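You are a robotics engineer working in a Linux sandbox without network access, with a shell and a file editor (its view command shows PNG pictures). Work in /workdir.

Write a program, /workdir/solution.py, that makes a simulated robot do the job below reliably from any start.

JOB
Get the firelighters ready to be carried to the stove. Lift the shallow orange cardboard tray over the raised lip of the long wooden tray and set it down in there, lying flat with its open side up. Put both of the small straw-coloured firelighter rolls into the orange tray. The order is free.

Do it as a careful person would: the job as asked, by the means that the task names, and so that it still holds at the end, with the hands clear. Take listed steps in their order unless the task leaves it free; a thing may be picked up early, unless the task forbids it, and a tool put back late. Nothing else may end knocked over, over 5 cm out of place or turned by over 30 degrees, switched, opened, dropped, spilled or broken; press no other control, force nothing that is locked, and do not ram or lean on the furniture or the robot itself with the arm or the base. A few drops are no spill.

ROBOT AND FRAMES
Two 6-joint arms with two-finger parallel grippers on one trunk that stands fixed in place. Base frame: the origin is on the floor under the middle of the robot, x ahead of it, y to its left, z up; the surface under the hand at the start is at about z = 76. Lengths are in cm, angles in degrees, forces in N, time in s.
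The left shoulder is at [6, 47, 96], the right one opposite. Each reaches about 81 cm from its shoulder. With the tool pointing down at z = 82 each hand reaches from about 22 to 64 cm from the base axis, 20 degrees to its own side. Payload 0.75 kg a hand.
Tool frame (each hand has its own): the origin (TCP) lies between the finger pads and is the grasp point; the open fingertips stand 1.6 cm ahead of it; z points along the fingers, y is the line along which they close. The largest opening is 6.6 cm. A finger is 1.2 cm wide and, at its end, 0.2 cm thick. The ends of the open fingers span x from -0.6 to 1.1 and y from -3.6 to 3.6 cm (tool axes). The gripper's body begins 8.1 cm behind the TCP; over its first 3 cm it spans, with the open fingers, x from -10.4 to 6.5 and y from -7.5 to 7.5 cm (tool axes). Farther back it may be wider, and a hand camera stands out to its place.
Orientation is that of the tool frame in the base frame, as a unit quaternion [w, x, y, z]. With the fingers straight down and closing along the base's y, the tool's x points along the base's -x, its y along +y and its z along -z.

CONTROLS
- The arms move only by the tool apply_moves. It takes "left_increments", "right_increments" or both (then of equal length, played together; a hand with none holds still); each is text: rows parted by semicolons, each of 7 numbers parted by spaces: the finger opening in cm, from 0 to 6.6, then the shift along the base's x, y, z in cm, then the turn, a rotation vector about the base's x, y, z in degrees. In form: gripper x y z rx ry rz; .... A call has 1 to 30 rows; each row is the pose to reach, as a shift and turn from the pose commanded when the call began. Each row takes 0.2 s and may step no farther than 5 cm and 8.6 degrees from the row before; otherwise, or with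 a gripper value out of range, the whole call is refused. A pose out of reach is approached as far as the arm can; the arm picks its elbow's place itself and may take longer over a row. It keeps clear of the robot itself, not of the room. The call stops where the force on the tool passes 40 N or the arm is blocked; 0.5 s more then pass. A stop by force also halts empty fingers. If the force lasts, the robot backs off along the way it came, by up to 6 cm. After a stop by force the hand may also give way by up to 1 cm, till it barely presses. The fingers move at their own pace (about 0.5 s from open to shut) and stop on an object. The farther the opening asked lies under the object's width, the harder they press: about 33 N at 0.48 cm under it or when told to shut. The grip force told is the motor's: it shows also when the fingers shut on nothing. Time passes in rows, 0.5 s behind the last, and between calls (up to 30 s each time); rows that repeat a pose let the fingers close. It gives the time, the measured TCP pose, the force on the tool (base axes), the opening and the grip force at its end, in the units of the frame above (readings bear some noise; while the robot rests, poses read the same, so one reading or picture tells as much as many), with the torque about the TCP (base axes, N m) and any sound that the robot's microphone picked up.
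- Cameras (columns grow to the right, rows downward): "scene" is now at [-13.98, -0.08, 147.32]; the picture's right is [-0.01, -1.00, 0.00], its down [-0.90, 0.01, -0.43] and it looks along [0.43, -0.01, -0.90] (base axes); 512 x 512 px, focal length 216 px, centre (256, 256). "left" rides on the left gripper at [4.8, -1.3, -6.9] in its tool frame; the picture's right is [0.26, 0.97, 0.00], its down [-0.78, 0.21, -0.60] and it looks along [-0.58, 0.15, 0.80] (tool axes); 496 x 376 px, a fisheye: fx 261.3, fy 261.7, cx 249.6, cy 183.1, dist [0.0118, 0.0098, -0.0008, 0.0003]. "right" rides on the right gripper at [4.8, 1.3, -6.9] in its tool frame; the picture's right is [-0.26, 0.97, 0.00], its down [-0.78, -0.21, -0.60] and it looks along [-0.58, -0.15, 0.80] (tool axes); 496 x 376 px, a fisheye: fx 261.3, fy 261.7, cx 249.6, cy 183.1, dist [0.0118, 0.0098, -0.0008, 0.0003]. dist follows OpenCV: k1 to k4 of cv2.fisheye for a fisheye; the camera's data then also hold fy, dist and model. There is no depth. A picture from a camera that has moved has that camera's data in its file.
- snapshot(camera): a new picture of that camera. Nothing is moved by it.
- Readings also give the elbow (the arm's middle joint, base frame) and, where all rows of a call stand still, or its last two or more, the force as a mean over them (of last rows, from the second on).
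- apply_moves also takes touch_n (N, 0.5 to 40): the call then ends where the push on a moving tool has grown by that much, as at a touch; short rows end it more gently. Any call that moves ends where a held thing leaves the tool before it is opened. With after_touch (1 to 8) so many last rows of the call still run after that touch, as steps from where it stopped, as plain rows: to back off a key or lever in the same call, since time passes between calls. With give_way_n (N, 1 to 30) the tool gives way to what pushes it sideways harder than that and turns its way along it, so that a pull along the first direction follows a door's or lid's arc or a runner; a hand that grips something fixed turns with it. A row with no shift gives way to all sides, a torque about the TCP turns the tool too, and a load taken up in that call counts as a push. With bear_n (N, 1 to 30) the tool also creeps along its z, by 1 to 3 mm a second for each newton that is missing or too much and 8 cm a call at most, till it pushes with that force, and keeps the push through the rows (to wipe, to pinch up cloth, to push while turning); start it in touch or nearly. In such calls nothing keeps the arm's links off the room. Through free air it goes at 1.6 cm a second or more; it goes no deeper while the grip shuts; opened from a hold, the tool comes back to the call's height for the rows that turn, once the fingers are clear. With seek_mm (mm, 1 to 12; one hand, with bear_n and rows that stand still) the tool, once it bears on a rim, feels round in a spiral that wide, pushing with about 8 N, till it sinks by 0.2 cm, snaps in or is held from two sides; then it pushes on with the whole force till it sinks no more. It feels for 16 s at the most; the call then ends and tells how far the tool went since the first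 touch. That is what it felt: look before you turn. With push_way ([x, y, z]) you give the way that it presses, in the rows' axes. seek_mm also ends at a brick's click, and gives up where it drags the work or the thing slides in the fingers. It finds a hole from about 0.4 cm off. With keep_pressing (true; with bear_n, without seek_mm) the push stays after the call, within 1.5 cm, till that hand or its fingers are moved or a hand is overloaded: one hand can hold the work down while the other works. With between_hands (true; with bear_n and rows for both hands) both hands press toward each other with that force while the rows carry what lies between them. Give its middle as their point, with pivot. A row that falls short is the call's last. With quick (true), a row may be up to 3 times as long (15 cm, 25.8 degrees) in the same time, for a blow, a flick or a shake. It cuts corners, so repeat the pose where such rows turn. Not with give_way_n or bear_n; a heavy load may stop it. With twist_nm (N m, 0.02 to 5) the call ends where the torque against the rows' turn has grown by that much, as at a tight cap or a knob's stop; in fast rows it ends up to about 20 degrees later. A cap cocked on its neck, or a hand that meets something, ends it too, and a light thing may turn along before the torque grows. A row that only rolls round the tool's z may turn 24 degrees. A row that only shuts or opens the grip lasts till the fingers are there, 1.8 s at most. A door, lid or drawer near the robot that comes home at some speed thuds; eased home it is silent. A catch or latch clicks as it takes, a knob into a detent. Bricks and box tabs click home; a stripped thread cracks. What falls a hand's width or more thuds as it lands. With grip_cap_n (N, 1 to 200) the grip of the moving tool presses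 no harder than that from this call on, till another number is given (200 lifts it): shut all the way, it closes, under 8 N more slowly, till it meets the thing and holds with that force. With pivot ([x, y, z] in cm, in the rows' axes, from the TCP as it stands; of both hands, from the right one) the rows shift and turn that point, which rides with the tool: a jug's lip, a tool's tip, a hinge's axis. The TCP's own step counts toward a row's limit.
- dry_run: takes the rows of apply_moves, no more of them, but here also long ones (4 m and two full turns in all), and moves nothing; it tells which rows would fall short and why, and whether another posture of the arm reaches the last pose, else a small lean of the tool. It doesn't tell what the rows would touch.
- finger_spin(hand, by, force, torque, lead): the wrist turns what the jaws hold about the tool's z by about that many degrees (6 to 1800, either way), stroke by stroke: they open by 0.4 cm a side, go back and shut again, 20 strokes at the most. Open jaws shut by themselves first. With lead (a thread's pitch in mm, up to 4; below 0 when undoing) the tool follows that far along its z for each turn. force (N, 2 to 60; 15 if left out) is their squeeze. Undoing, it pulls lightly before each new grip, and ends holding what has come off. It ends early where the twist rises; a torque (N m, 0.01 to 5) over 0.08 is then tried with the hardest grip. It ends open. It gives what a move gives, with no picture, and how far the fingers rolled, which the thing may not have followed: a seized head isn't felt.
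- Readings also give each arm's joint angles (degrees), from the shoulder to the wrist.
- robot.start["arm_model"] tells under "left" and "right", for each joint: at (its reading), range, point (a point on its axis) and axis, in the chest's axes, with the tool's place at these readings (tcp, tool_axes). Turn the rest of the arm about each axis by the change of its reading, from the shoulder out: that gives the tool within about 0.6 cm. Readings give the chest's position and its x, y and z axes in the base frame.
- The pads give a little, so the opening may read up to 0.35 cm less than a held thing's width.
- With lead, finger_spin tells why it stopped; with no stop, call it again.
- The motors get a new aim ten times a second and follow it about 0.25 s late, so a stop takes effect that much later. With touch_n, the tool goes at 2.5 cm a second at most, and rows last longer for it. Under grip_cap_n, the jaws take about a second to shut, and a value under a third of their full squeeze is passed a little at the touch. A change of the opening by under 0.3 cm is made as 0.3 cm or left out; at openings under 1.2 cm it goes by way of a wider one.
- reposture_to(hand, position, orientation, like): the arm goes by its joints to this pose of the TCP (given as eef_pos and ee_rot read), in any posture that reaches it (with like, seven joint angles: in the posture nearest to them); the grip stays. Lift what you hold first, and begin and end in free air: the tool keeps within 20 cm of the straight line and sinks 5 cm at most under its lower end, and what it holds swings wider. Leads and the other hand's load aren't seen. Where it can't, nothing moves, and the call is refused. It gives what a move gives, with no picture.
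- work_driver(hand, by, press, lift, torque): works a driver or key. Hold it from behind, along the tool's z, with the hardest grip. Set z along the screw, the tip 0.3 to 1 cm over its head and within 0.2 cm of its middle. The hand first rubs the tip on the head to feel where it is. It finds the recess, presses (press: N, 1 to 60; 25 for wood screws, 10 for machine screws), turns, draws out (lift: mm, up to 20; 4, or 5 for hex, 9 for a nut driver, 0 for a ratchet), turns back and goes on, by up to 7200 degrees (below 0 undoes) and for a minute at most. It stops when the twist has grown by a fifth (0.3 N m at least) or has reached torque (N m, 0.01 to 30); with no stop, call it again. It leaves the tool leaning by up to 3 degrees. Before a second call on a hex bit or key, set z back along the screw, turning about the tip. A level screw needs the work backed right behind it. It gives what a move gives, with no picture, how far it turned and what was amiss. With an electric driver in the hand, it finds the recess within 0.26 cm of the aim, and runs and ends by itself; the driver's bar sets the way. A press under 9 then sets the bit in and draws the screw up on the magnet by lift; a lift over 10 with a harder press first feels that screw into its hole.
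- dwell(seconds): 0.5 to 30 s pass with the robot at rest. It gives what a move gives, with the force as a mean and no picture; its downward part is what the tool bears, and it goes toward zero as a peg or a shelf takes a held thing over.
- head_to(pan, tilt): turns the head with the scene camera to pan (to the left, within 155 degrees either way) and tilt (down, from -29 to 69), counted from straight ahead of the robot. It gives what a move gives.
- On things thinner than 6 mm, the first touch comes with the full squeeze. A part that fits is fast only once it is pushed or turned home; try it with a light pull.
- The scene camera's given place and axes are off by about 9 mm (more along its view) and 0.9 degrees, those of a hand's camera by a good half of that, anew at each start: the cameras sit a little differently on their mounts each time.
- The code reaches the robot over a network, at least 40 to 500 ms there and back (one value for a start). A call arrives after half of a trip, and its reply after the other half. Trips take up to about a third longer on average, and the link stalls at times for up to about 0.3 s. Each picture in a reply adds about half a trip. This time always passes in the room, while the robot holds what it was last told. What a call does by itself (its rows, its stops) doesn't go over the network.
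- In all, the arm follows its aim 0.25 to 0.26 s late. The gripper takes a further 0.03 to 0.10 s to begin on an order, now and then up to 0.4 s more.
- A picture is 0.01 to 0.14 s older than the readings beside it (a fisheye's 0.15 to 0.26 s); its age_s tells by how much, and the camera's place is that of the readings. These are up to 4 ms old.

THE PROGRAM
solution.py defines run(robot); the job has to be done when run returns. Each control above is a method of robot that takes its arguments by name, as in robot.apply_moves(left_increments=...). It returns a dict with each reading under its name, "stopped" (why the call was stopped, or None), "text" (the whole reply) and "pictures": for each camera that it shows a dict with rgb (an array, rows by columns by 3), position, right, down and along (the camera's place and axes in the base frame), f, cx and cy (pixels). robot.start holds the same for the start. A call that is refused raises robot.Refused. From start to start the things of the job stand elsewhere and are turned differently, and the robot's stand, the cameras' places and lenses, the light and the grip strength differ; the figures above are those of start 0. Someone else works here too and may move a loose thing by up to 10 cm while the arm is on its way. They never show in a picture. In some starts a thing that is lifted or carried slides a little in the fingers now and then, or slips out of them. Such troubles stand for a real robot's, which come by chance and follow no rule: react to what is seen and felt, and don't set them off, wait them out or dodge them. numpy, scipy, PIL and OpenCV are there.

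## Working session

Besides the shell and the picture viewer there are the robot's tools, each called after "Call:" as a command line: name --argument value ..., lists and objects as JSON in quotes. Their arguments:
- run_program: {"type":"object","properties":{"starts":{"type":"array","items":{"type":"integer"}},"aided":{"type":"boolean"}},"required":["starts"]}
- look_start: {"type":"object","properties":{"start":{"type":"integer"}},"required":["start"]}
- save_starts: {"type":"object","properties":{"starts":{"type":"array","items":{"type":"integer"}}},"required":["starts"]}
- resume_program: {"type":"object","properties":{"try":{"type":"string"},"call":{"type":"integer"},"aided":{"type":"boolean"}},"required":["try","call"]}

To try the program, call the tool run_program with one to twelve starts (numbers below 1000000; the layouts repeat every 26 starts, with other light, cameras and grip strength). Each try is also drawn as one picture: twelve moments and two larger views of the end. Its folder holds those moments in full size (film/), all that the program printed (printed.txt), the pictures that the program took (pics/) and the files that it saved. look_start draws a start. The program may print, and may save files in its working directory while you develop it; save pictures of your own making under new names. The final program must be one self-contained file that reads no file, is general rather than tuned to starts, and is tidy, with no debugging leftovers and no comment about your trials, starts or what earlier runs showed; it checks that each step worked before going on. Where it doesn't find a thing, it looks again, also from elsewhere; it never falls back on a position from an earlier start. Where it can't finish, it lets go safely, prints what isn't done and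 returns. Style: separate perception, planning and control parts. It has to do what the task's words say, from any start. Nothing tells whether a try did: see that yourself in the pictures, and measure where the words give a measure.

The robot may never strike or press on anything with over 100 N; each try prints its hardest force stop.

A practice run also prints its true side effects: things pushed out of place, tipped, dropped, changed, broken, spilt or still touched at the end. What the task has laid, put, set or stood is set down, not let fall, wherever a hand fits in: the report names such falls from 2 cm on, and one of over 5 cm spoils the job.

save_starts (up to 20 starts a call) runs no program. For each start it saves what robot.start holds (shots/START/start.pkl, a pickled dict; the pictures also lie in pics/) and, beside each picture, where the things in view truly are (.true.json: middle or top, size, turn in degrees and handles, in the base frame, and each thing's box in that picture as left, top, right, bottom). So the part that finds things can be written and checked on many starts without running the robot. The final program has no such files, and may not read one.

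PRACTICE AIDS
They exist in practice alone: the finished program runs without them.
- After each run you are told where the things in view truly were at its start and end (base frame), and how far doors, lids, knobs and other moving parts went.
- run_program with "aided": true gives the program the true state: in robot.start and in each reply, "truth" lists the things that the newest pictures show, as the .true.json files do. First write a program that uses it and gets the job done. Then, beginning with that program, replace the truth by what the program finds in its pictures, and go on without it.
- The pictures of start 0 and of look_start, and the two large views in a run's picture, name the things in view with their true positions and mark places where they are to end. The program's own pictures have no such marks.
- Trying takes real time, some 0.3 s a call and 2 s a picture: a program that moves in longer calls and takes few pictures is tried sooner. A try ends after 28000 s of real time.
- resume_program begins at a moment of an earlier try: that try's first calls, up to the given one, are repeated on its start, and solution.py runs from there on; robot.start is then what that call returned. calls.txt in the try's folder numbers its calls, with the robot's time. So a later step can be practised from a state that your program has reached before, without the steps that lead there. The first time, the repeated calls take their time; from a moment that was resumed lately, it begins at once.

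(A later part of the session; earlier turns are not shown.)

Call:
run_program --starts '[106,107,108,109,110,111,112,113,114,115,116,117]'

```text
start 106: the program ran to its end; ended at 150 s after 92 calls; force stops 0; side effects: none; picture: runs/041_start106/film.png
truly, at the start (base frame, cm): firelighter carton middle [40.0, -15.2, 77.0], turned -84.0 degrees; kindling tray middle [49.2, 12.3, 78.5], turned 91.0 degrees; firelighter middle [29.7, 2.9, 77.3], turned -152.0 degrees; firelighter middle [36.6, 15.2, 77.3], turned -89.0 degrees; photo slide middle [55.0, -18.5, 76.1], turned -90.0 degrees; photo slide middle [55.0, -25.0, 76.1], turned -89.0 degrees
truly, at the end (base frame, cm): firelighter carton middle [47.7, 14.0, 77.8], turned -91.0 degrees; kindling tray middle [49.2, 12.3, 78.5], turned 90.0 degrees; firelighter middle [47.7, 16.9, 78.5], turned -3.0 degrees; firelighter middle [46.9, 10.6, 78.5], turned 177.0 degrees; tin of metal polish middle [36.0, -64.0, 77.1], turned -90.0 degrees; coin middle [54.0, -46.0, 76.1], turned -30.0 degrees; lantern crank middle [38.0, 71.0, 79.4], turned to 0.0 degrees (shut 0.0, open 360.0); coin middle [54.5, -49.6, 76.1], turned -30.0 degrees; coin middle [53.5, -53.2, 76.1], turned -30.0 degrees; money jar lid middle [64.9, -37.0, 89.8], turned to -0.0 degrees (shut 0.0, open 110.0); photo slide middle [55.0, -25.0, 76.1], turned -89.0 degrees; battery tester middle [59.0, 35.0, 77.3], turned -90.0 degrees; coin middle [58.0, -46.0, 76.1], turned -30.0 degrees
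truly, parts that move: battery tester button slides from 0 (shut) to 2 (open) mm: -0 at the start, -0 to -0 on the way, -0 at the end; lantern crank turns from 0 (shut) to 360 (open) degrees: 0 at the start, 0 to 0 on the way, 0 at the end; money jar lid turns from 0 (shut) to 110 (open) degrees: -0 at the start, -0 to -0 on the way, -0 at the end; money jar zero button slides from 0 (shut) to 2 (open) mm: -0 at the start, -0 to -0 on the way, -0 at the end; slide viewer switch turns from 0 (shut) to 24 (open) degrees: -0 at the start, -0 to -0 on the way, -0 at the end; lighter trigger slides from 0 (shut) to 4 (open) mm: -0 at the start, -0 to -0 on the way, -0 at the end
Done: the orange tray lies in the wooden tray with both rolls in it.

start 107: the program ran to its end; ended at 157 s after 84 calls; force stops 0; side effects: none; picture: runs/041_start107/film.png
truly, at the start (base frame, cm): firelighter carton middle [43.0, -15.0, 77.0], turned -180.0 degrees; kindling tray middle [44.1, 7.2, 78.5], turned -100.0 degrees; firelighter middle [30.0, -8.3, 77.3], turned 113.0 degrees; firelighter middle [23.8, 11.2, 77.3], turned 157.0 degrees; photo slide middle [50.0, -23.5, 76.1], turned -90.0 degrees; photo slide middle [50.0, -30.0, 76.1], turned -89.0 degrees; money jar lid middle [59.9, -42.0, 89.8], turned to -0.0 degrees (shut 0.0, open 110.0); battery tester button middle [52.0, 28.0, 78.4], slid to -0.0 (shut 0.0, open 0.2); money jar zero button middle [63.0, -42.0, 90.9], slid to -0.0 (shut 0.0, open 0.2); photo slide middle [57.0, -23.5, 76.1], turned -92.0 degrees; photo slide middle [57.0, -30.0, 76.1], turned -87.0 degrees; battery tester middle [54.0, 30.0, 77.3], turned -90.0 degrees; rechargeable battery middle [61.0, 22.0, 76.7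], turned 180.0 degrees; counting money jar middle [60.5, -42.0, 83.0], turned -90.0 degrees; slide viewer switch middle [66.9, -7.5, 84.9], turned to -0.0 degrees (shut 0.0, open 24.0); slide viewer middle [64.3, -10.0, 80.2], turned 90.0 degrees
truly, at the end (base frame, cm): firelighter carton middle [42.7, 4.1, 77.8], turned -101.0 degrees; kindling tray middle [44.1, 7.3, 78.5], turned -100.0 degrees; firelighter middle [42.7, 1.0, 78.5], turned 166.0 degrees; firelighter middle [42.7, 6.4, 78.5], turned -11.0 degrees; lantern crank middle [33.0, 66.0, 79.4], turned to 0.0 degrees (shut 0.0, open 360.0); photo slide middle [50.0, -30.0, 76.1], turned -89.0 degrees; battery tester button middle [52.0, 28.0, 78.4], slid to -0.0 (shut 0.0, open 0.2); money jar lid middle [59.9, -42.0, 89.8], turned to -0.0 degrees (shut 0.0, open 110.0); coin middle [49.0, -51.0, 76.1], turned -30.0 degrees; photo slide middle [50.0, -23.5, 76.1], turned -90.0 degrees; battery tester middle [54.0, 30.0, 77.3], turned -90.0 degrees; wind-up lantern middle [33.0, 73.0, 86.9], turned -90.0 degrees; money jar zero button middle [63.0, -42.0, 90.9], slid to -0.0 (shut 0.0, open 0.2); coin middle [49.5, -54.6, 76.1], turned -30.0 degrees; tin of metal polish middle [31.0, -69.0, 77.1], turned -90.0 degrees; coin middle [53.0, -51.0, 76.1], turned -30.0 degrees
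truly, parts that move: money jar lid turns from 0 (shut) to 110 (open) degrees: -0 at the start, -0 to -0 on the way, -0 at the end; battery tester button slides from 0 (shut) to 2 (open) mm: -0 at the start, -0 to -0 on the way, -0 at the end; money jar zero button slides from 0 (shut) to 2 (open) mm: -0 at the start, -0 to -0 on the way, -0 at the end; slide viewer switch turns from 0 (shut) to 24 (open) degrees: -0 at the start, -0 to -0 on the way, -0 at the end; lantern crank turns from 0 (shut) to 360 (open) degrees: 0 at the start, 0 to 0 on the way, 0 at the end; nutcracker lever turns from 0 (shut) to 61 (open) degrees: -0 at the start, -0 to -0 on the way, -0 at the end; lantern switch turns from 0 (shut) to 24 (open) degrees: -0 at the start, -0 to -0 on the way, -0 at the end
Looking again: the firelighter roll needs another grasp
Looking again: the firelighter roll is not where it was expected
Done: the orange tray lies in the wooden tray with both rolls in it.

start 108: the program ran to its end; ended at 146 s after 87 calls; force stops 0; side effects: none; picture: runs/041_start108/film.png
truly, at the start (base frame, cm): firelighter carton middle [44.7, -14.3, 77.0], turned 177.0 degrees; kindling tray middle [48.7, 12.5, 78.5], turned -90.0 degrees; firelighter middle [27.9, -9.9, 77.3], turned -176.0 degrees; firelighter middle [35.7, 17.4, 77.3], turned 105.0 degrees; battery tester middle [59.0, 35.0, 77.3], turned -90.0 degrees; rechargeable battery middle [66.0, 27.0, 76.7], turned 180.0 degrees; photo slide middle [55.0, -18.5, 76.1], turned -90.0 degrees; slide viewer switch middle [71.9, -2.5, 84.9], turned to -0.0 degrees (shut 0.0, open 24.0); photo slide middle [55.0, -25.0, 76.1], turned -89.0 degrees; rechargeable battery middle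 [70.0, 27.0, 76.7], turned 180.0 degrees; slide viewer middle [69.3, -5.0, 80.2], turned 90.0 degrees; photo slide middle [62.0, -18.5, 76.1], turned -92.0 degrees; money jar lid middle [64.9, -37.0, 89.8], turned to -0.0 degrees (shut 0.0, open 110.0); photo slide middle [62.0, -25.0, 76.1], turned -87.0 degrees; money jar zero button middle [68.0, -37.0, 90.9], slid to -0.0 (shut 0.0, open 0.2)
truly, at the end (base frame, cm): firelighter carton middle [46.6, 14.5, 77.8], turned -91.0 degrees; kindling tray middle [48.7, 12.5, 78.5], turned -90.0 degrees; firelighter middle [46.5, 10.8, 78.5], turned 179.0 degrees; firelighter middle [46.6, 17.2, 78.5], turned 179.0 degrees; tin of metal polish middle [36.0, -64.0, 77.1], turned -90.0 degrees; coin middle [54.0, -46.0, 76.1], turned -30.0 degrees; coin middle [54.5, -49.6, 76.1], turned -30.0 degrees; coin middle [53.5, -53.2, 76.1], turned -30.0 degrees; lantern crank middle [38.0, 71.0, 79.4], turned to 0.0 degrees (shut 0.0, open 360.0); money jar lid middle [64.9, -37.0, 89.8], turned to -0.0 degrees (shut 0.0, open 110.0); photo slide middle [55.0, -25.0, 76.1], turned -89.0 degrees; battery tester middle [59.0, 35.0, 77.3], turned -90.0 degrees; coin middle [58.0, -46.0, 76.1], turned -30.0 degrees
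truly, parts that move: slide viewer switch turns from 0 (shut) to 24 (open) degrees: -0 at the start, -0 to -0 on the way, -0 at the end; money jar lid turns from 0 (shut) to 110 (open) degrees: -0 at the start, -0 to -0 on the way, -0 at the end; money jar zero button slides from 0 (shut) to 2 (open) mm: -0 at the start, -0 to -0 on the way, -0 at the end; lantern crank turns from 0 (shut) to 360 (open) degrees: 0 at the start, 0 to 0 on the way, 0 at the end; battery tester button slides from 0 (shut) to 2 (open) mm: -0 at the start, -0 to -0 on the way, -0 at the end
Done: the orange tray lies in the wooden tray with both rolls in it.

start 109: the program ran to its end; ended at 117 s after 65 calls; force stops 0; side effects: none; picture: runs/041_start109/film.png
truly, at the start (base frame, cm): firelighter carton middle [38.9, -7.5, 77.0], turned -172.0 degrees; kindling tray middle [50.3, 17.9, 78.5], turned -4.0 degrees; firelighter middle [25.0, -2.4, 77.3], turned -135.0 degrees; firelighter middle [27.2, 7.8, 77.3], turned 3.0 degrees; photo slide middle [50.0, -13.5, 76.1], turned -90.0 degrees; photo slide middle [50.0, -20.0, 76.1], turned -89.0 degrees; battery tester button middle [52.0, 38.0, 78.4], slid to -0.0 (shut 0.0, open 0.2); money jar lid middle [59.9, -32.0, 89.8], turned to -0.0 degrees (shut 0.0, open 110.0); photo slide middle [57.0, -13.5, 76.1], turned -92.0 degrees; rechargeable battery middle [61.0, 32.0, 76.7], turned 180.0 degrees; battery tester middle [54.0, 40.0, 77.3], turned -90.0 degrees; photo slide middle [57.0, -20.0, 76.1], turned -87.0 degrees; money jar zero button middle [63.0, -32.0, 90.9], slid to -0.0 (shut 0.0, open 0.2); slide viewer middle [64.3, 0.0, 80.2], turned 90.0 degrees; rechargeable battery middle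 [65.0, 32.0, 76.7], turned 180.0 degrees; counting money jar middle [60.5, -32.0, 83.0], turned -90.0 degrees
truly, at the end (base frame, cm): firelighter carton middle [48.9, 18.8, 77.8], turned -177.0 degrees; kindling tray middle [50.3, 17.9, 78.5], turned -4.0 degrees; firelighter middle [45.6, 19.0, 78.5], turned -84.0 degrees; firelighter middle [51.6, 19.0, 78.5], turned -87.0 degrees; tin of metal polish middle [31.0, -59.0, 77.1], turned -90.0 degrees; coin middle [49.0, -41.0, 76.1], turned -30.0 degrees; battery tester button middle [52.0, 38.0, 78.4], slid to -0.0 (shut 0.0, open 0.2); coin middle [49.5, -44.6, 76.1], turned -30.0 degrees; coin middle [48.5, -48.2, 76.1], turned -30.0 degrees; money jar lid middle [59.9, -32.0, 89.8], turned to -0.0 degrees (shut 0.0, open 110.0); battery tester middle [54.0, 40.0, 77.3], turned -90.0 degrees; coin middle [53.0, -41.0, 76.1], turned -30.0 degrees; coin middle [53.8, -44.6, 76.1], turned -30.0 degrees; coin middle [52.9, -48.2, 76.1], turned -30.0 degrees; money jar zero button middle [63.0, -32.0, 90.9], slid to -0.0 (shut 0.0, open 0.2); photo slide middle [50.0, -20.0, 76.1], turned -89.0 degrees
truly, parts that move: battery tester button slides from 0 (shut) to 2 (open) mm: -0 at the start, -0 to -0 on the way, -0 at the end; money jar lid turns from 0 (shut) to 110 (open) degrees: -0 at the start, -0 to -0 on the way, -0 at the end; money jar zero button slides from 0 (shut) to 2 (open) mm: -0 at the start, -0 to -0 on the way, -0 at the end; music box lid turns from 0 (shut) to 95 (open) degrees: -0 at the start, -0 to -0 on the way, -0 at the end; slide viewer switch turns from 0 (shut) to 24 (open) degrees: -0 at the start, -0 to -0 on the way, -0 at the end; lighter trigger slides from 0 (shut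) to 4 (open) mm: -0 at the start, -0 to -0 on the way, -0 at the end
Done: the orange tray lies in the wooden tray with both rolls in it.

start 110: the program ran to its end; ended at 133 s after 72 calls; force stops 0; side effects: none; picture: runs/041_start110/film.png
truly, at the start (base frame, cm): firelighter carton middle [46.8, -10.3, 77.0], turned 173.0 degrees; kindling tray middle [39.0, 16.3, 78.5], turned -87.0 degrees; firelighter middle [30.4, -5.0, 77.3], turned -162.0 degrees; firelighter middle [22.9, 2.2, 77.3], turned 125.0 degrees; photo slide middle [50.0, -18.5, 76.1], turned -90.0 degrees; battery tester button middle [52.0, 33.0, 78.4], slid to -0.0 (shut 0.0, open 0.2); photo slide middle [50.0, -25.0, 76.1], turned -89.0 degrees; money jar lid middle [59.9, -37.0, 89.8], turned to -0.0 degrees (shut 0.0, open 110.0); battery tester middle [54.0, 35.0, 77.3], turned -90.0 degrees; rechargeable battery middle [61.0, 27.0, 76.7], turned 180.0 degrees; photo slide middle [57.0, -18.5, 76.1], turned -92.0 degrees; slide viewer middle [64.3, -5.0, 80.2], turned 90.0 degrees; money jar zero button middle [63.0, -37.0, 90.9], slid to -0.0 (shut 0.0, open 0.2); photo slide middle [57.0, -25.0, 76.1], turned -87.0 degrees; rechargeable battery middle [65.0, 27.0, 76.7], turned 180.0 degrees; counting money jar middle [60.5, -37.0, 83.0], turned -90.0 degrees
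truly, at the end (base frame, cm): firelighter carton middle [38.5, 16.4, 77.8], turned -84.0 degrees; kindling tray middle [39.0, 16.3, 78.5], turned -87.0 degrees; firelighter middle [37.9, 19.7, 78.5], turned 6.0 degrees; firelighter middle [38.6, 13.8, 78.5], turned -174.0 degrees; tin of metal polish middle [31.0, -64.0, 77.1], turned -90.0 degrees; coin middle [49.0, -46.0, 76.1], turned -30.0 degrees; money jar lid middle [59.9, -37.0, 89.8], turned to -0.0 degrees (shut 0.0, open 110.0); coin middle [49.5, -49.6, 76.1], turned -30.0 degrees; coin middle [48.5, -53.2, 76.1], turned -30.0 degrees; photo slide middle [50.0, -25.0, 76.1], turned -89.0 degrees; coin middle [53.0, -46.0, 76.1], turned -30.0 degrees; battery tester middle [54.0, 35.0, 77.3], turned -90.0 degrees; money jar zero button middle [63.0, -37.0, 90.9], slid to -0.0 (shut 0.0, open 0.2); coin middle [53.8, -49.6, 76.1], turned -30.0 degrees; counting money jar middle [60.5, -37.0, 83.0], turned -90.0 degrees; photo slide middle [50.0, -18.5, 76.1], turned -90.0 degrees
truly, parts that move: battery tester button slides from 0 (shut) to 2 (open) mm: -0 at the start, -0 to -0 on the way, -0 at the end; money jar lid turns from 0 (shut) to 110 (open) degrees: -0 at the start, -0 to -0 on the way, -0 at the end; money jar zero button slides from 0 (shut) to 2 (open) mm: -0 at the start, -0 to -0 on the way, -0 at the end; lantern crank turns from 0 (shut) to 360 (open) degrees: 0 at the start, 0 to 0 on the way, 0 at the end; nutcracker lever turns from 0 (shut) to 61 (open) degrees: -0 at the start, -0 to -0 on the way, -0 at the end; slide viewer switch turns from 0 (shut) to 24 (open) degrees: -0 at the start, -0 to -0 on the way, -0 at the end
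Looking again: the orange tray is not where it was expected
Done: the orange tray lies in the wooden tray with both rolls in it.

start 111: the program ran to its end; ended at 151 s after 73 calls; force stops 0; side effects: none; picture: runs/041_start111/film.png
truly, at the start (base frame, cm): firelighter carton middle [45.4, -13.2, 77.0], turned -169.0 degrees; kindling tray middle [43.0, 9.0, 78.5], turned 90.0 degrees; firelighter middle [22.6, -4.7, 77.3], turned 154.0 degrees; firelighter middle [23.8, 10.8, 77.3], turned 48.0 degrees; battery tester button middle [52.0, 28.0, 78.4], slid to -0.0 (shut 0.0, open 0.2); battery tester middle [54.0, 30.0, 77.3], turned -90.0 degrees; rechargeable battery middle [61.0, 22.0, 76.7], turned 180.0 degrees; rechargeable battery middle [65.0, 22.0, 76.7], turned 180.0 degrees; photo slide middle [50.0, -23.5, 76.1], turned -90.0 degrees; slide viewer switch middle [66.9, -7.5, 84.9], turned to -0.0 degrees (shut 0.0, open 24.0); photo slide middle [50.0, -30.0, 76.1], turned -89.0 degrees; slide viewer middle [64.3, -10.0, 80.2], turned 90.0 degrees; photo slide middle [57.0, -23.5, 76.1], turned -92.0 degrees; photo slide middle [57.0, -30.0, 76.1], turned -87.0 degrees; money jar lid middle [59.9, -42.0, 89.8], turned to -0.0 degrees (shut 0.0, open 110.0); tea cup middle [81.2, 2.7, 79.7], turned -80.0 degrees
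truly, at the end (base frame, cm): firelighter carton middle [42.4, 7.0, 77.8], turned -95.0 degrees; kindling tray middle [43.0, 9.0, 78.5], turned 90.0 degrees; firelighter middle [43.3, 9.7, 78.5], turned -5.0 degrees; firelighter middle [42.3, 3.8, 78.5], turned 177.0 degrees; lantern crank middle [33.0, 66.0, 79.4], turned to 0.0 degrees (shut 0.0, open 360.0); photo slide middle [50.0, -30.0, 76.1], turned -89.0 degrees; battery tester button middle [52.0, 28.0, 78.4], slid to -0.0 (shut 0.0, open 0.2); money jar lid middle [59.9, -42.0, 89.8], turned to -0.0 degrees (shut 0.0, open 110.0); coin middle [49.0, -51.0, 76.1], turned -30.0 degrees; battery tester middle [54.0, 30.0, 77.3], turned -90.0 degrees; photo slide middle [50.0, -23.5, 76.1], turned -90.0 degrees; wind-up lantern middle [33.0, 73.0, 86.9], turned -90.0 degrees; coin middle [49.5, -54.6, 76.1], turned -30.0 degrees; money jar zero button middle [63.0, -42.0, 90.9], slid to -0.0 (shut 0.0, open 0.2); tin of metal polish middle [31.0, -69.0, 77.1], turned -90.0 degrees; coin middle [48.5, -58.2, 76.1], turned -30.0 degrees
truly, parts that move: battery tester button slides from 0 (shut) to 2 (open) mm: -0 at the start, -0 to -0 on the way, -0 at the end; slide viewer switch turns from 0 (shut) to 24 (open) degrees: -0 at the start, -0 to -0 on the way, -0 at the end; money jar lid turns from 0 (shut) to 110 (open) degrees: -0 at the start, -0 to -0 on the way, -0 at the end; lantern crank turns from 0 (shut) to 360 (open) degrees: 0 at the start, 0 to 0 on the way, 0 at the end; nutcracker lever turns from 0 (shut) to 61 (open) degrees: -0 at the start, -0 to -0 on the way, -0 at the end; money jar zero button slides from 0 (shut) to 2 (open) mm: -0 at the start, -0 to -0 on the way, -0 at the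 end
Done: the orange tray lies in the wooden tray with both rolls in it.

start 112: the program ran to its end; ended at 167 s after 97 calls; force stops 0; side effects: none; picture: runs/041_start112/film.png
truly, at the start (base frame, cm): firelighter carton middle [40.9, -12.9, 77.0], turned -79.0 degrees; kindling tray middle [53.4, 17.8, 78.5], turned -169.0 degrees; firelighter middle [26.5, -5.3, 77.3], turned -172.0 degrees; firelighter middle [30.0, 6.1, 77.3], turned 166.0 degrees; slide viewer switch middle [66.9, 2.5, 84.9], turned to -0.0 degrees (shut 0.0, open 24.0); slide viewer middle [64.3, 0.0, 80.2], turned 90.0 degrees; photo slide middle [50.0, -13.5, 76.1], turned -90.0 degrees; photo slide middle [50.0, -20.0, 76.1], turned -89.0 degrees; battery tester button middle [52.0, 38.0, 78.4], slid to -0.0 (shut 0.0, open 0.2); money jar lid middle [59.9, -32.0, 89.8], turned to -0.0 degrees (shut 0.0, open 110.0); photo slide middle [57.0, -13.5, 76.1], turned -92.0 degrees; battery tester middle [54.0, 40.0, 77.3], turned -90.0 degrees; photo slide middle [57.0, -20.0, 76.1], turned -87.0 degrees; rechargeable battery middle [65.0, 32.0, 76.7], turned 180.0 degrees; money jar zero button middle [63.0, -32.0, 90.9], slid to -0.0 (shut 0.0, open 0.2); counting money jar middle [60.5, -32.0, 83.0], turned -90.0 degrees
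truly, at the end (base frame, cm): firelighter carton middle [52.0, 17.9, 77.8], turned 9.0 degrees; kindling tray middle [53.4, 17.8, 78.5], turned -169.0 degrees; firelighter middle [55.9, 18.7, 78.5], turned -81.0 degrees; firelighter middle [49.5, 17.4, 78.5], turned 100.0 degrees; tin of metal polish middle [31.0, -59.0, 77.1], turned -90.0 degrees; coin middle [49.0, -41.0, 76.1], turned -30.0 degrees; coin middle [49.5, -44.6, 76.1], turned -30.0 degrees; coin middle [48.5, -48.2, 76.1], turned -30.0 degrees; money jar lid middle [59.9, -32.0, 89.8], turned to -0.0 degrees (shut 0.0, open 110.0); coin middle [53.0, -41.0, 76.1], turned -30.0 degrees; battery tester middle [54.0, 40.0, 77.3], turned -90.0 degrees; coin middle [53.8, -44.6, 76.1], turned -30.0 degrees; coin middle [52.9, -48.2, 76.1], turned -30.0 degrees; money jar zero button middle [63.0, -32.0, 90.9], slid to -0.0 (shut 0.0, open 0.2); photo slide middle [50.0, -20.0, 76.1], turned -89.0 degrees; counting money jar middle [60.5, -32.0, 83.0], turned -90.0 degrees
truly, parts that move: slide viewer switch turns from 0 (shut) to 24 (open) degrees: -0 at the start, -0 to -0 on the way, -0 at the end; battery tester button slides from 0 (shut) to 2 (open) mm: -0 at the start, -0 to -0 on the way, -0 at the end; money jar lid turns from 0 (shut) to 110 (open) degrees: -0 at the start, -0 to -0 on the way, -0 at the end; money jar zero button slides from 0 (shut) to 2 (open) mm: -0 at the start, -0 to -0 on the way, -0 at the end; music box lid turns from 0 (shut) to 95 (open) degrees: -0 at the start, -0 to -0 on the way, -0 at the end
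Looking again: the orange tray is not where it was expected
Done: the orange tray lies in the wooden tray with both rolls in it.

start 113: the program ran to its end; ended at 208 s after 109 calls; force stops 0; side effects: none; picture: runs/041_start113/film.png
truly, at the start (base frame, cm): firelighter carton middle [50.5, -15.6, 77.0], turned -80.0 degrees; kindling tray middle [44.4, 15.8, 78.5], turned 89.0 degrees; firelighter middle [31.1, -11.4, 77.3], turned -142.0 degrees; firelighter middle [31.1, 5.4, 77.3], turned -54.0 degrees; battery tester button middle [57.0, 23.0, 78.4], slid to -0.0 (shut 0.0, open 0.2); battery tester middle [59.0, 25.0, 77.3], turned -90.0 degrees; photo slide middle [55.0, -28.5, 76.1], turned -90.0 degrees; rechargeable battery middle [66.0, 17.0, 76.7], turned 180.0 degrees; photo slide middle [55.0, -35.0, 76.1], turned -89.0 degrees; photo slide middle [62.0, -28.5, 76.1], turned -92.0 degrees; slide viewer switch middle [71.9, -12.5, 84.9], turned to -0.0 degrees (shut 0.0, open 24.0); rechargeable battery middle [70.0, 17.0, 76.7], turned 180.0 degrees; slide viewer middle [69.3, -15.0, 80.2], turned 90.0 degrees
truly, at the end (base frame, cm): firelighter carton middle [44.2, 14.9, 77.8], turned 91.0 degrees; kindling tray middle [44.4, 15.8, 78.5], turned 89.0 degrees; firelighter middle [44.2, 12.2, 78.5], turned -1.0 degrees; firelighter middle [44.0, 18.0, 78.5], turned -1.0 degrees; lantern crank middle [38.0, 61.0, 79.4], turned to 0.0 degrees (shut 0.0, open 360.0); wind-up lantern middle [38.0, 68.0, 86.9], turned -90.0 degrees; photo slide middle [55.0, -35.0, 76.1], turned -89.0 degrees; nutcracker lever middle [60.0, 56.3, 92.8], turned to -0.0 degrees (shut 0.0, open 61.0); photo slide middle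 [55.0, -28.5, 76.1], turned -90.0 degrees; money jar lid middle [64.9, -47.0, 89.8], turned to -0.0 degrees (shut 0.0, open 110.0); battery tester button middle [57.0, 23.0, 78.4], slid to -0.0 (shut 0.0, open 0.2); coin middle [54.0, -56.0, 76.1], turned -30.0 degrees
truly, parts that move: battery tester button slides from 0 (shut) to 2 (open) mm: -0 at the start, -0 to -0 on the way, -0 at the end; slide viewer switch turns from 0 (shut) to 24 (open) degrees: -0 at the start, -0 to -0 on the way, -0 at the end; lantern crank turns from 0 (shut) to 360 (open) degrees: 0 at the start, 0 to 0 on the way, 0 at the end; lantern switch turns from 0 (shut) to 24 (open) degrees: -0 at the start, -0 to -0 on the way, -0 at the end; nutcracker lever turns from 0 (shut) to 61 (open) degrees: -0 at the start, -0 to -0 on the way, -0 at the end; money jar lid turns from 0 (shut) to 110 (open) degrees: -0 at the start, -0 to -0 on the way, -0 at the end; money jar zero button slides from 0 (shut) to 2 (open) mm: -0 at the start, -0 to -0 on the way, -0 at the end; lighter trigger slides from 0 (shut) to 4 (open) mm: -0 at the start, -0 to -0 on the way, -0 at the end
Done: the orange tray lies in the wooden tray with both rolls in it.

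start 114: the program ran to its end; ended at 153 s after 92 calls; force stops 0; side effects: none; picture: runs/041_start114/film.png
truly, at the start (base frame, cm): firelighter carton middle [39.5, -8.3, 77.0], turned -30.0 degrees; kindling tray middle [49.5, 21.5, 78.5], turned 87.0 degrees; firelighter middle [35.6, 10.1, 77.3], turned 142.0 degrees; firelighter middle [28.5, 16.1, 77.3], turned -115.0 degrees; battery tester button middle [57.0, 43.0, 78.4], slid to -0.0 (shut 0.0, open 0.2); battery tester middle [59.0, 45.0, 77.3], turned -90.0 degrees; rechargeable battery middle [66.0, 37.0, 76.7], turned 180.0 degrees; rechargeable battery middle [70.0, 37.0, 76.7], turned 180.0 degrees; slide viewer switch middle [71.9, 7.5, 84.9], turned to -0.0 degrees (shut 0.0, open 24.0); photo slide middle [55.0, -8.5, 76.1], turned -90.0 degrees; photo slide middle [55.0, -15.0, 76.1], turned -89.0 degrees; slide viewer middle [69.3, 5.0, 80.2], turned 90.0 degrees; money jar lid middle [64.9, -27.0, 89.8], turned to -0.0 degrees (shut 0.0, open 110.0)
truly, at the end (base frame, cm): firelighter carton middle [49.3, 21.6, 77.8], turned -92.0 degrees; kindling tray middle [49.5, 21.5, 78.5], turned 87.0 degrees; firelighter middle [49.2, 18.8, 78.5], turned 177.0 degrees; firelighter middle [49.9, 24.6, 78.5], turned -3.0 degrees; tin of metal polish middle [36.0, -54.0, 77.1], turned -90.0 degrees; felt polishing block middle [37.0, -67.0, 78.9], turned -90.0 degrees; coin middle [53.5, -43.2, 76.1], turned -30.0 degrees; coin middle [54.0, -36.0, 76.1], turned -30.0 degrees; coin middle [54.5, -39.6, 76.1], turned -30.0 degrees; coin middle [58.0, -36.0, 76.1], turned -30.0 degrees; coin middle [57.9, -43.2, 76.1], turned -30.0 degrees; music box lid middle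 [57.9, -58.0, 83.5], turned to -0.0 degrees (shut 0.0, open 95.0); battery tester middle [59.0, 45.0, 77.3], turned -90.0 degrees; coin middle [58.8, -39.6, 76.1], turned -30.0 degrees; money jar lid middle [64.9, -27.0, 89.8], turned to -0.0 degrees (shut 0.0, open 110.0)
truly, parts that move: battery tester button slides from 0 (shut) to 2 (open) mm: -0 at the start, -0 to -0 on the way, -0 at the end; slide viewer switch turns from 0 (shut) to 24 (open) degrees: -0 at the start, -0 to -0 on the way, -0 at the end; money jar lid turns from 0 (shut) to 110 (open) degrees: -0 at the start, -0 to -0 on the way, -0 at the end; music box lid turns from 0 (shut) to 95 (open) degrees: -0 at the start, -0 to -0 on the way, -0 at the end; money jar zero button slides from 0 (shut) to 2 (open) mm: -0 at the start, -0 to -0 on the way, -0 at the end; lighter trigger slides from 0 (shut) to 4 (open) mm: -0 at the start, -0 to -0 on the way, -0 at the end
Looking again: the orange tray is not where it was expected
Done: the orange tray lies in the wooden tray with both rolls in it.

start 115: the program ran to its end; ended at 239 s after 120 calls; force stops 0; side effects: none; picture: runs/041_start115/film.png
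truly, at the start (base frame, cm): firelighter carton middle [51.2, -17.3, 77.0], turned -89.0 degrees; kindling tray middle [49.6, 20.9, 78.5], turned 20.0 degrees; firelighter middle [37.2, -10.2, 77.3], turned 61.0 degrees; firelighter middle [40.6, 3.4, 77.3], turned -136.0 degrees; photo slide middle [60.0, -20.0, 76.1], turned -89.0 degrees; photo slide middle [60.0, -13.5, 76.1], turned -90.0 degrees; money jar lid middle [69.9, -32.0, 89.8], turned to -0.0 degrees (shut 0.0, open 110.0); money jar zero button middle [73.0, -32.0, 90.9], slid to -0.0 (shut 0.0, open 0.2); photo slide middle [67.0, -20.0, 76.1], turned -87.0 degrees; photo slide middle [67.0, -13.5, 76.1], turned -92.0 degrees; counting money jar middle [70.5, -32.0, 83.0], turned -90.0 degrees; coin middle [63.0, -41.0, 76.1], turned -30.0 degrees
truly, at the end (base frame, cm): firelighter carton middle [49.0, 21.1, 77.8], turned 20.0 degrees; kindling tray middle [49.6, 20.9, 78.5], turned 20.0 degrees; firelighter middle [46.5, 20.2, 78.5], turned 111.0 degrees; firelighter middle [51.9, 21.9, 78.5], turned -70.0 degrees; tin of metal polish middle [41.0, -59.0, 77.1], turned -90.0 degrees; coin middle [59.0, -41.0, 76.1], turned -30.0 degrees
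truly, parts that move: money jar lid turns from 0 (shut) to 110 (open) degrees: -0 at the start, -0 to -0 on the way, -0 at the end; money jar zero button slides from 0 (shut) to 2 (open) mm: -0 at the start, -0 to -0 on the way, -0 at the end; slide viewer switch turns from 0 (shut) to 24 (open) degrees: -0 at the start, -0 to -0 on the way, -0 at the end; battery tester button slides from 0 (shut) to 2 (open) mm: -0 at the start, -0 to -0 on the way, -0 at the end
Looking again: the orange tray is not where it was expected
Done: the orange tray lies in the wooden tray with both rolls in it.

start 116: the program ran to its end; ended at 137 s after 70 calls; force stops 0; side effects: none; picture: runs/041_start116/film.png
truly, at the start (base frame, cm): firelighter carton middle [45.4, -7.0, 77.0], turned 169.0 degrees; kindling tray middle [53.0, 19.0, 78.5], turned 90.0 degrees; firelighter middle [40.3, 4.5, 77.3], turned -76.0 degrees; firelighter middle [37.5, 14.6, 77.3], turned 2.0 degrees; photo slide middle [60.0, -13.5, 76.1], turned -90.0 degrees; photo slide middle [60.0, -20.0, 76.1], turned -89.0 degrees; photo slide middle [67.0, -13.5, 76.1], turned -92.0 degrees; money jar lid middle [69.9, -32.0, 89.8], turned to -0.0 degrees (shut 0.0, open 110.0); photo slide middle [67.0, -20.0, 76.1], turned -87.0 degrees
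truly, at the end (base frame, cm): firelighter carton middle [52.6, 19.8, 77.8], turned -89.0 degrees; kindling tray middle [53.0, 19.0, 78.5], turned 90.0 degrees; firelighter middle [52.8, 17.1, 78.5], turned -179.0 degrees; firelighter middle [52.8, 22.9, 78.5], turned 2.0 degrees; tin of metal polish middle [41.0, -59.0, 77.1], turned -90.0 degrees; coin middle [59.0, -41.0, 76.1], turned -30.0 degrees
truly, parts that move: money jar lid turns from 0 (shut) to 110 (open) degrees: -0 at the start, -0 to -0 on the way, -0 at the end; slide viewer switch turns from 0 (shut) to 24 (open) degrees: -0 at the start, -0 to -0 on the way, -0 at the end; money jar zero button slides from 0 (shut) to 2 (open) mm: -0 at the start, -0 to -0 on the way, -0 at the end; battery tester button slides from 0 (shut) to 2 (open) mm: -0 at the start, -0 to -0 on the way, -0 at the end
Done: the orange tray lies in the wooden tray with both rolls in it.

start 117: the program ran to its end; ended at 168 s after 87 calls; force stops 0; side effects: none; picture: runs/041_start117/film.png
truly, at the start (base frame, cm): firelighter carton middle [44.0, -18.0, 77.0], turned -27.0 degrees; kindling tray middle [48.0, 14.0, 78.5], turned 90.0 degrees; firelighter middle [28.0, -9.9, 77.3], turned 136.0 degrees; firelighter middle [33.2, 18.6, 77.3], turned 85.0 degrees; photo slide middle [55.0, -25.0, 76.1], turned -89.0 degrees; photo slide middle [55.0, -18.5, 76.1], turned -90.0 degrees; money jar lid middle [64.9, -37.0, 89.8], turned to -0.0 degrees (shut 0.0, open 110.0); money jar zero button middle [68.0, -37.0, 90.9], slid to -0.0 (shut 0.0, open 0.2); photo slide middle [62.0, -25.0, 76.1], turned -87.0 degrees; photo slide middle [62.0, -18.5, 76.1], turned -92.0 degrees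; counting money jar middle [65.5, -37.0, 83.0], turned -90.0 degrees; coin middle [54.0, -46.0, 76.1], turned -30.0 degrees; coin middle [54.5, -49.6, 76.1], turned -30.0 degrees; coin middle [62.1, -46.0, 76.1], turned -30.0 degrees; coin middle [53.5, -53.2, 76.1], turned -30.0 degrees; slide viewer middle [69.3, -5.0, 80.2], turned 90.0 degrees
truly, at the end (base frame, cm): firelighter carton middle [48.4, 14.0, 77.8], turned -88.0 degrees; kindling tray middle [48.0, 14.0, 78.5], turned 90.0 degrees; firelighter middle [48.0, 11.7, 78.5], turned 179.0 degrees; firelighter middle [48.3, 17.0, 78.5], turned -179.0 degrees; tin of metal polish middle [36.0, -64.0, 77.1], turned -90.0 degrees; coin middle [54.0, -46.0, 76.1], turned -30.0 degrees; coin middle [54.5, -49.6, 76.1], turned -30.0 degrees; coin middle [53.5, -53.2, 76.1], turned -30.0 degrees; money jar lid middle [64.9, -37.0, 89.8], turned to -0.0 degrees (shut 0.0, open 110.0); photo slide middle [55.0, -25.0, 76.1], turned -89.0 degrees; lantern crank middle [38.0, 71.0, 79.4], turned to 0.0 degrees (shut 0.0, open 360.0); battery tester middle [59.0, 35.0, 77.3], turned -90.0 degrees; coin middle [58.0, -46.0, 76.1], turned -30.0 degrees
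truly, parts that move: money jar lid turns from 0 (shut) to 110 (open) degrees: -0 at the start, -0 to -0 on the way, -0 at the end; money jar zero button slides from 0 (shut) to 2 (open) mm: -0 at the start, -0 to -0 on the way, -0 at the end; battery tester button slides from 0 (shut) to 2 (open) mm: -0 at the start, -0 to -0 on the way, -0 at the end; lantern crank turns from 0 (shut) to 360 (open) degrees: 0 at the start, 0 to 0 on the way, 0 at the end; slide viewer switch turns from 0 (shut) to 24 (open) degrees: -0 at the start, -0 to -0 on the way, -0 at the end; lighter trigger slides from 0 (shut) to 4 (open) mm: -0 at the start, -0 to -0 on the way, -0 at the end
Done: the orange tray lies in the wooden tray with both rolls in it.
```

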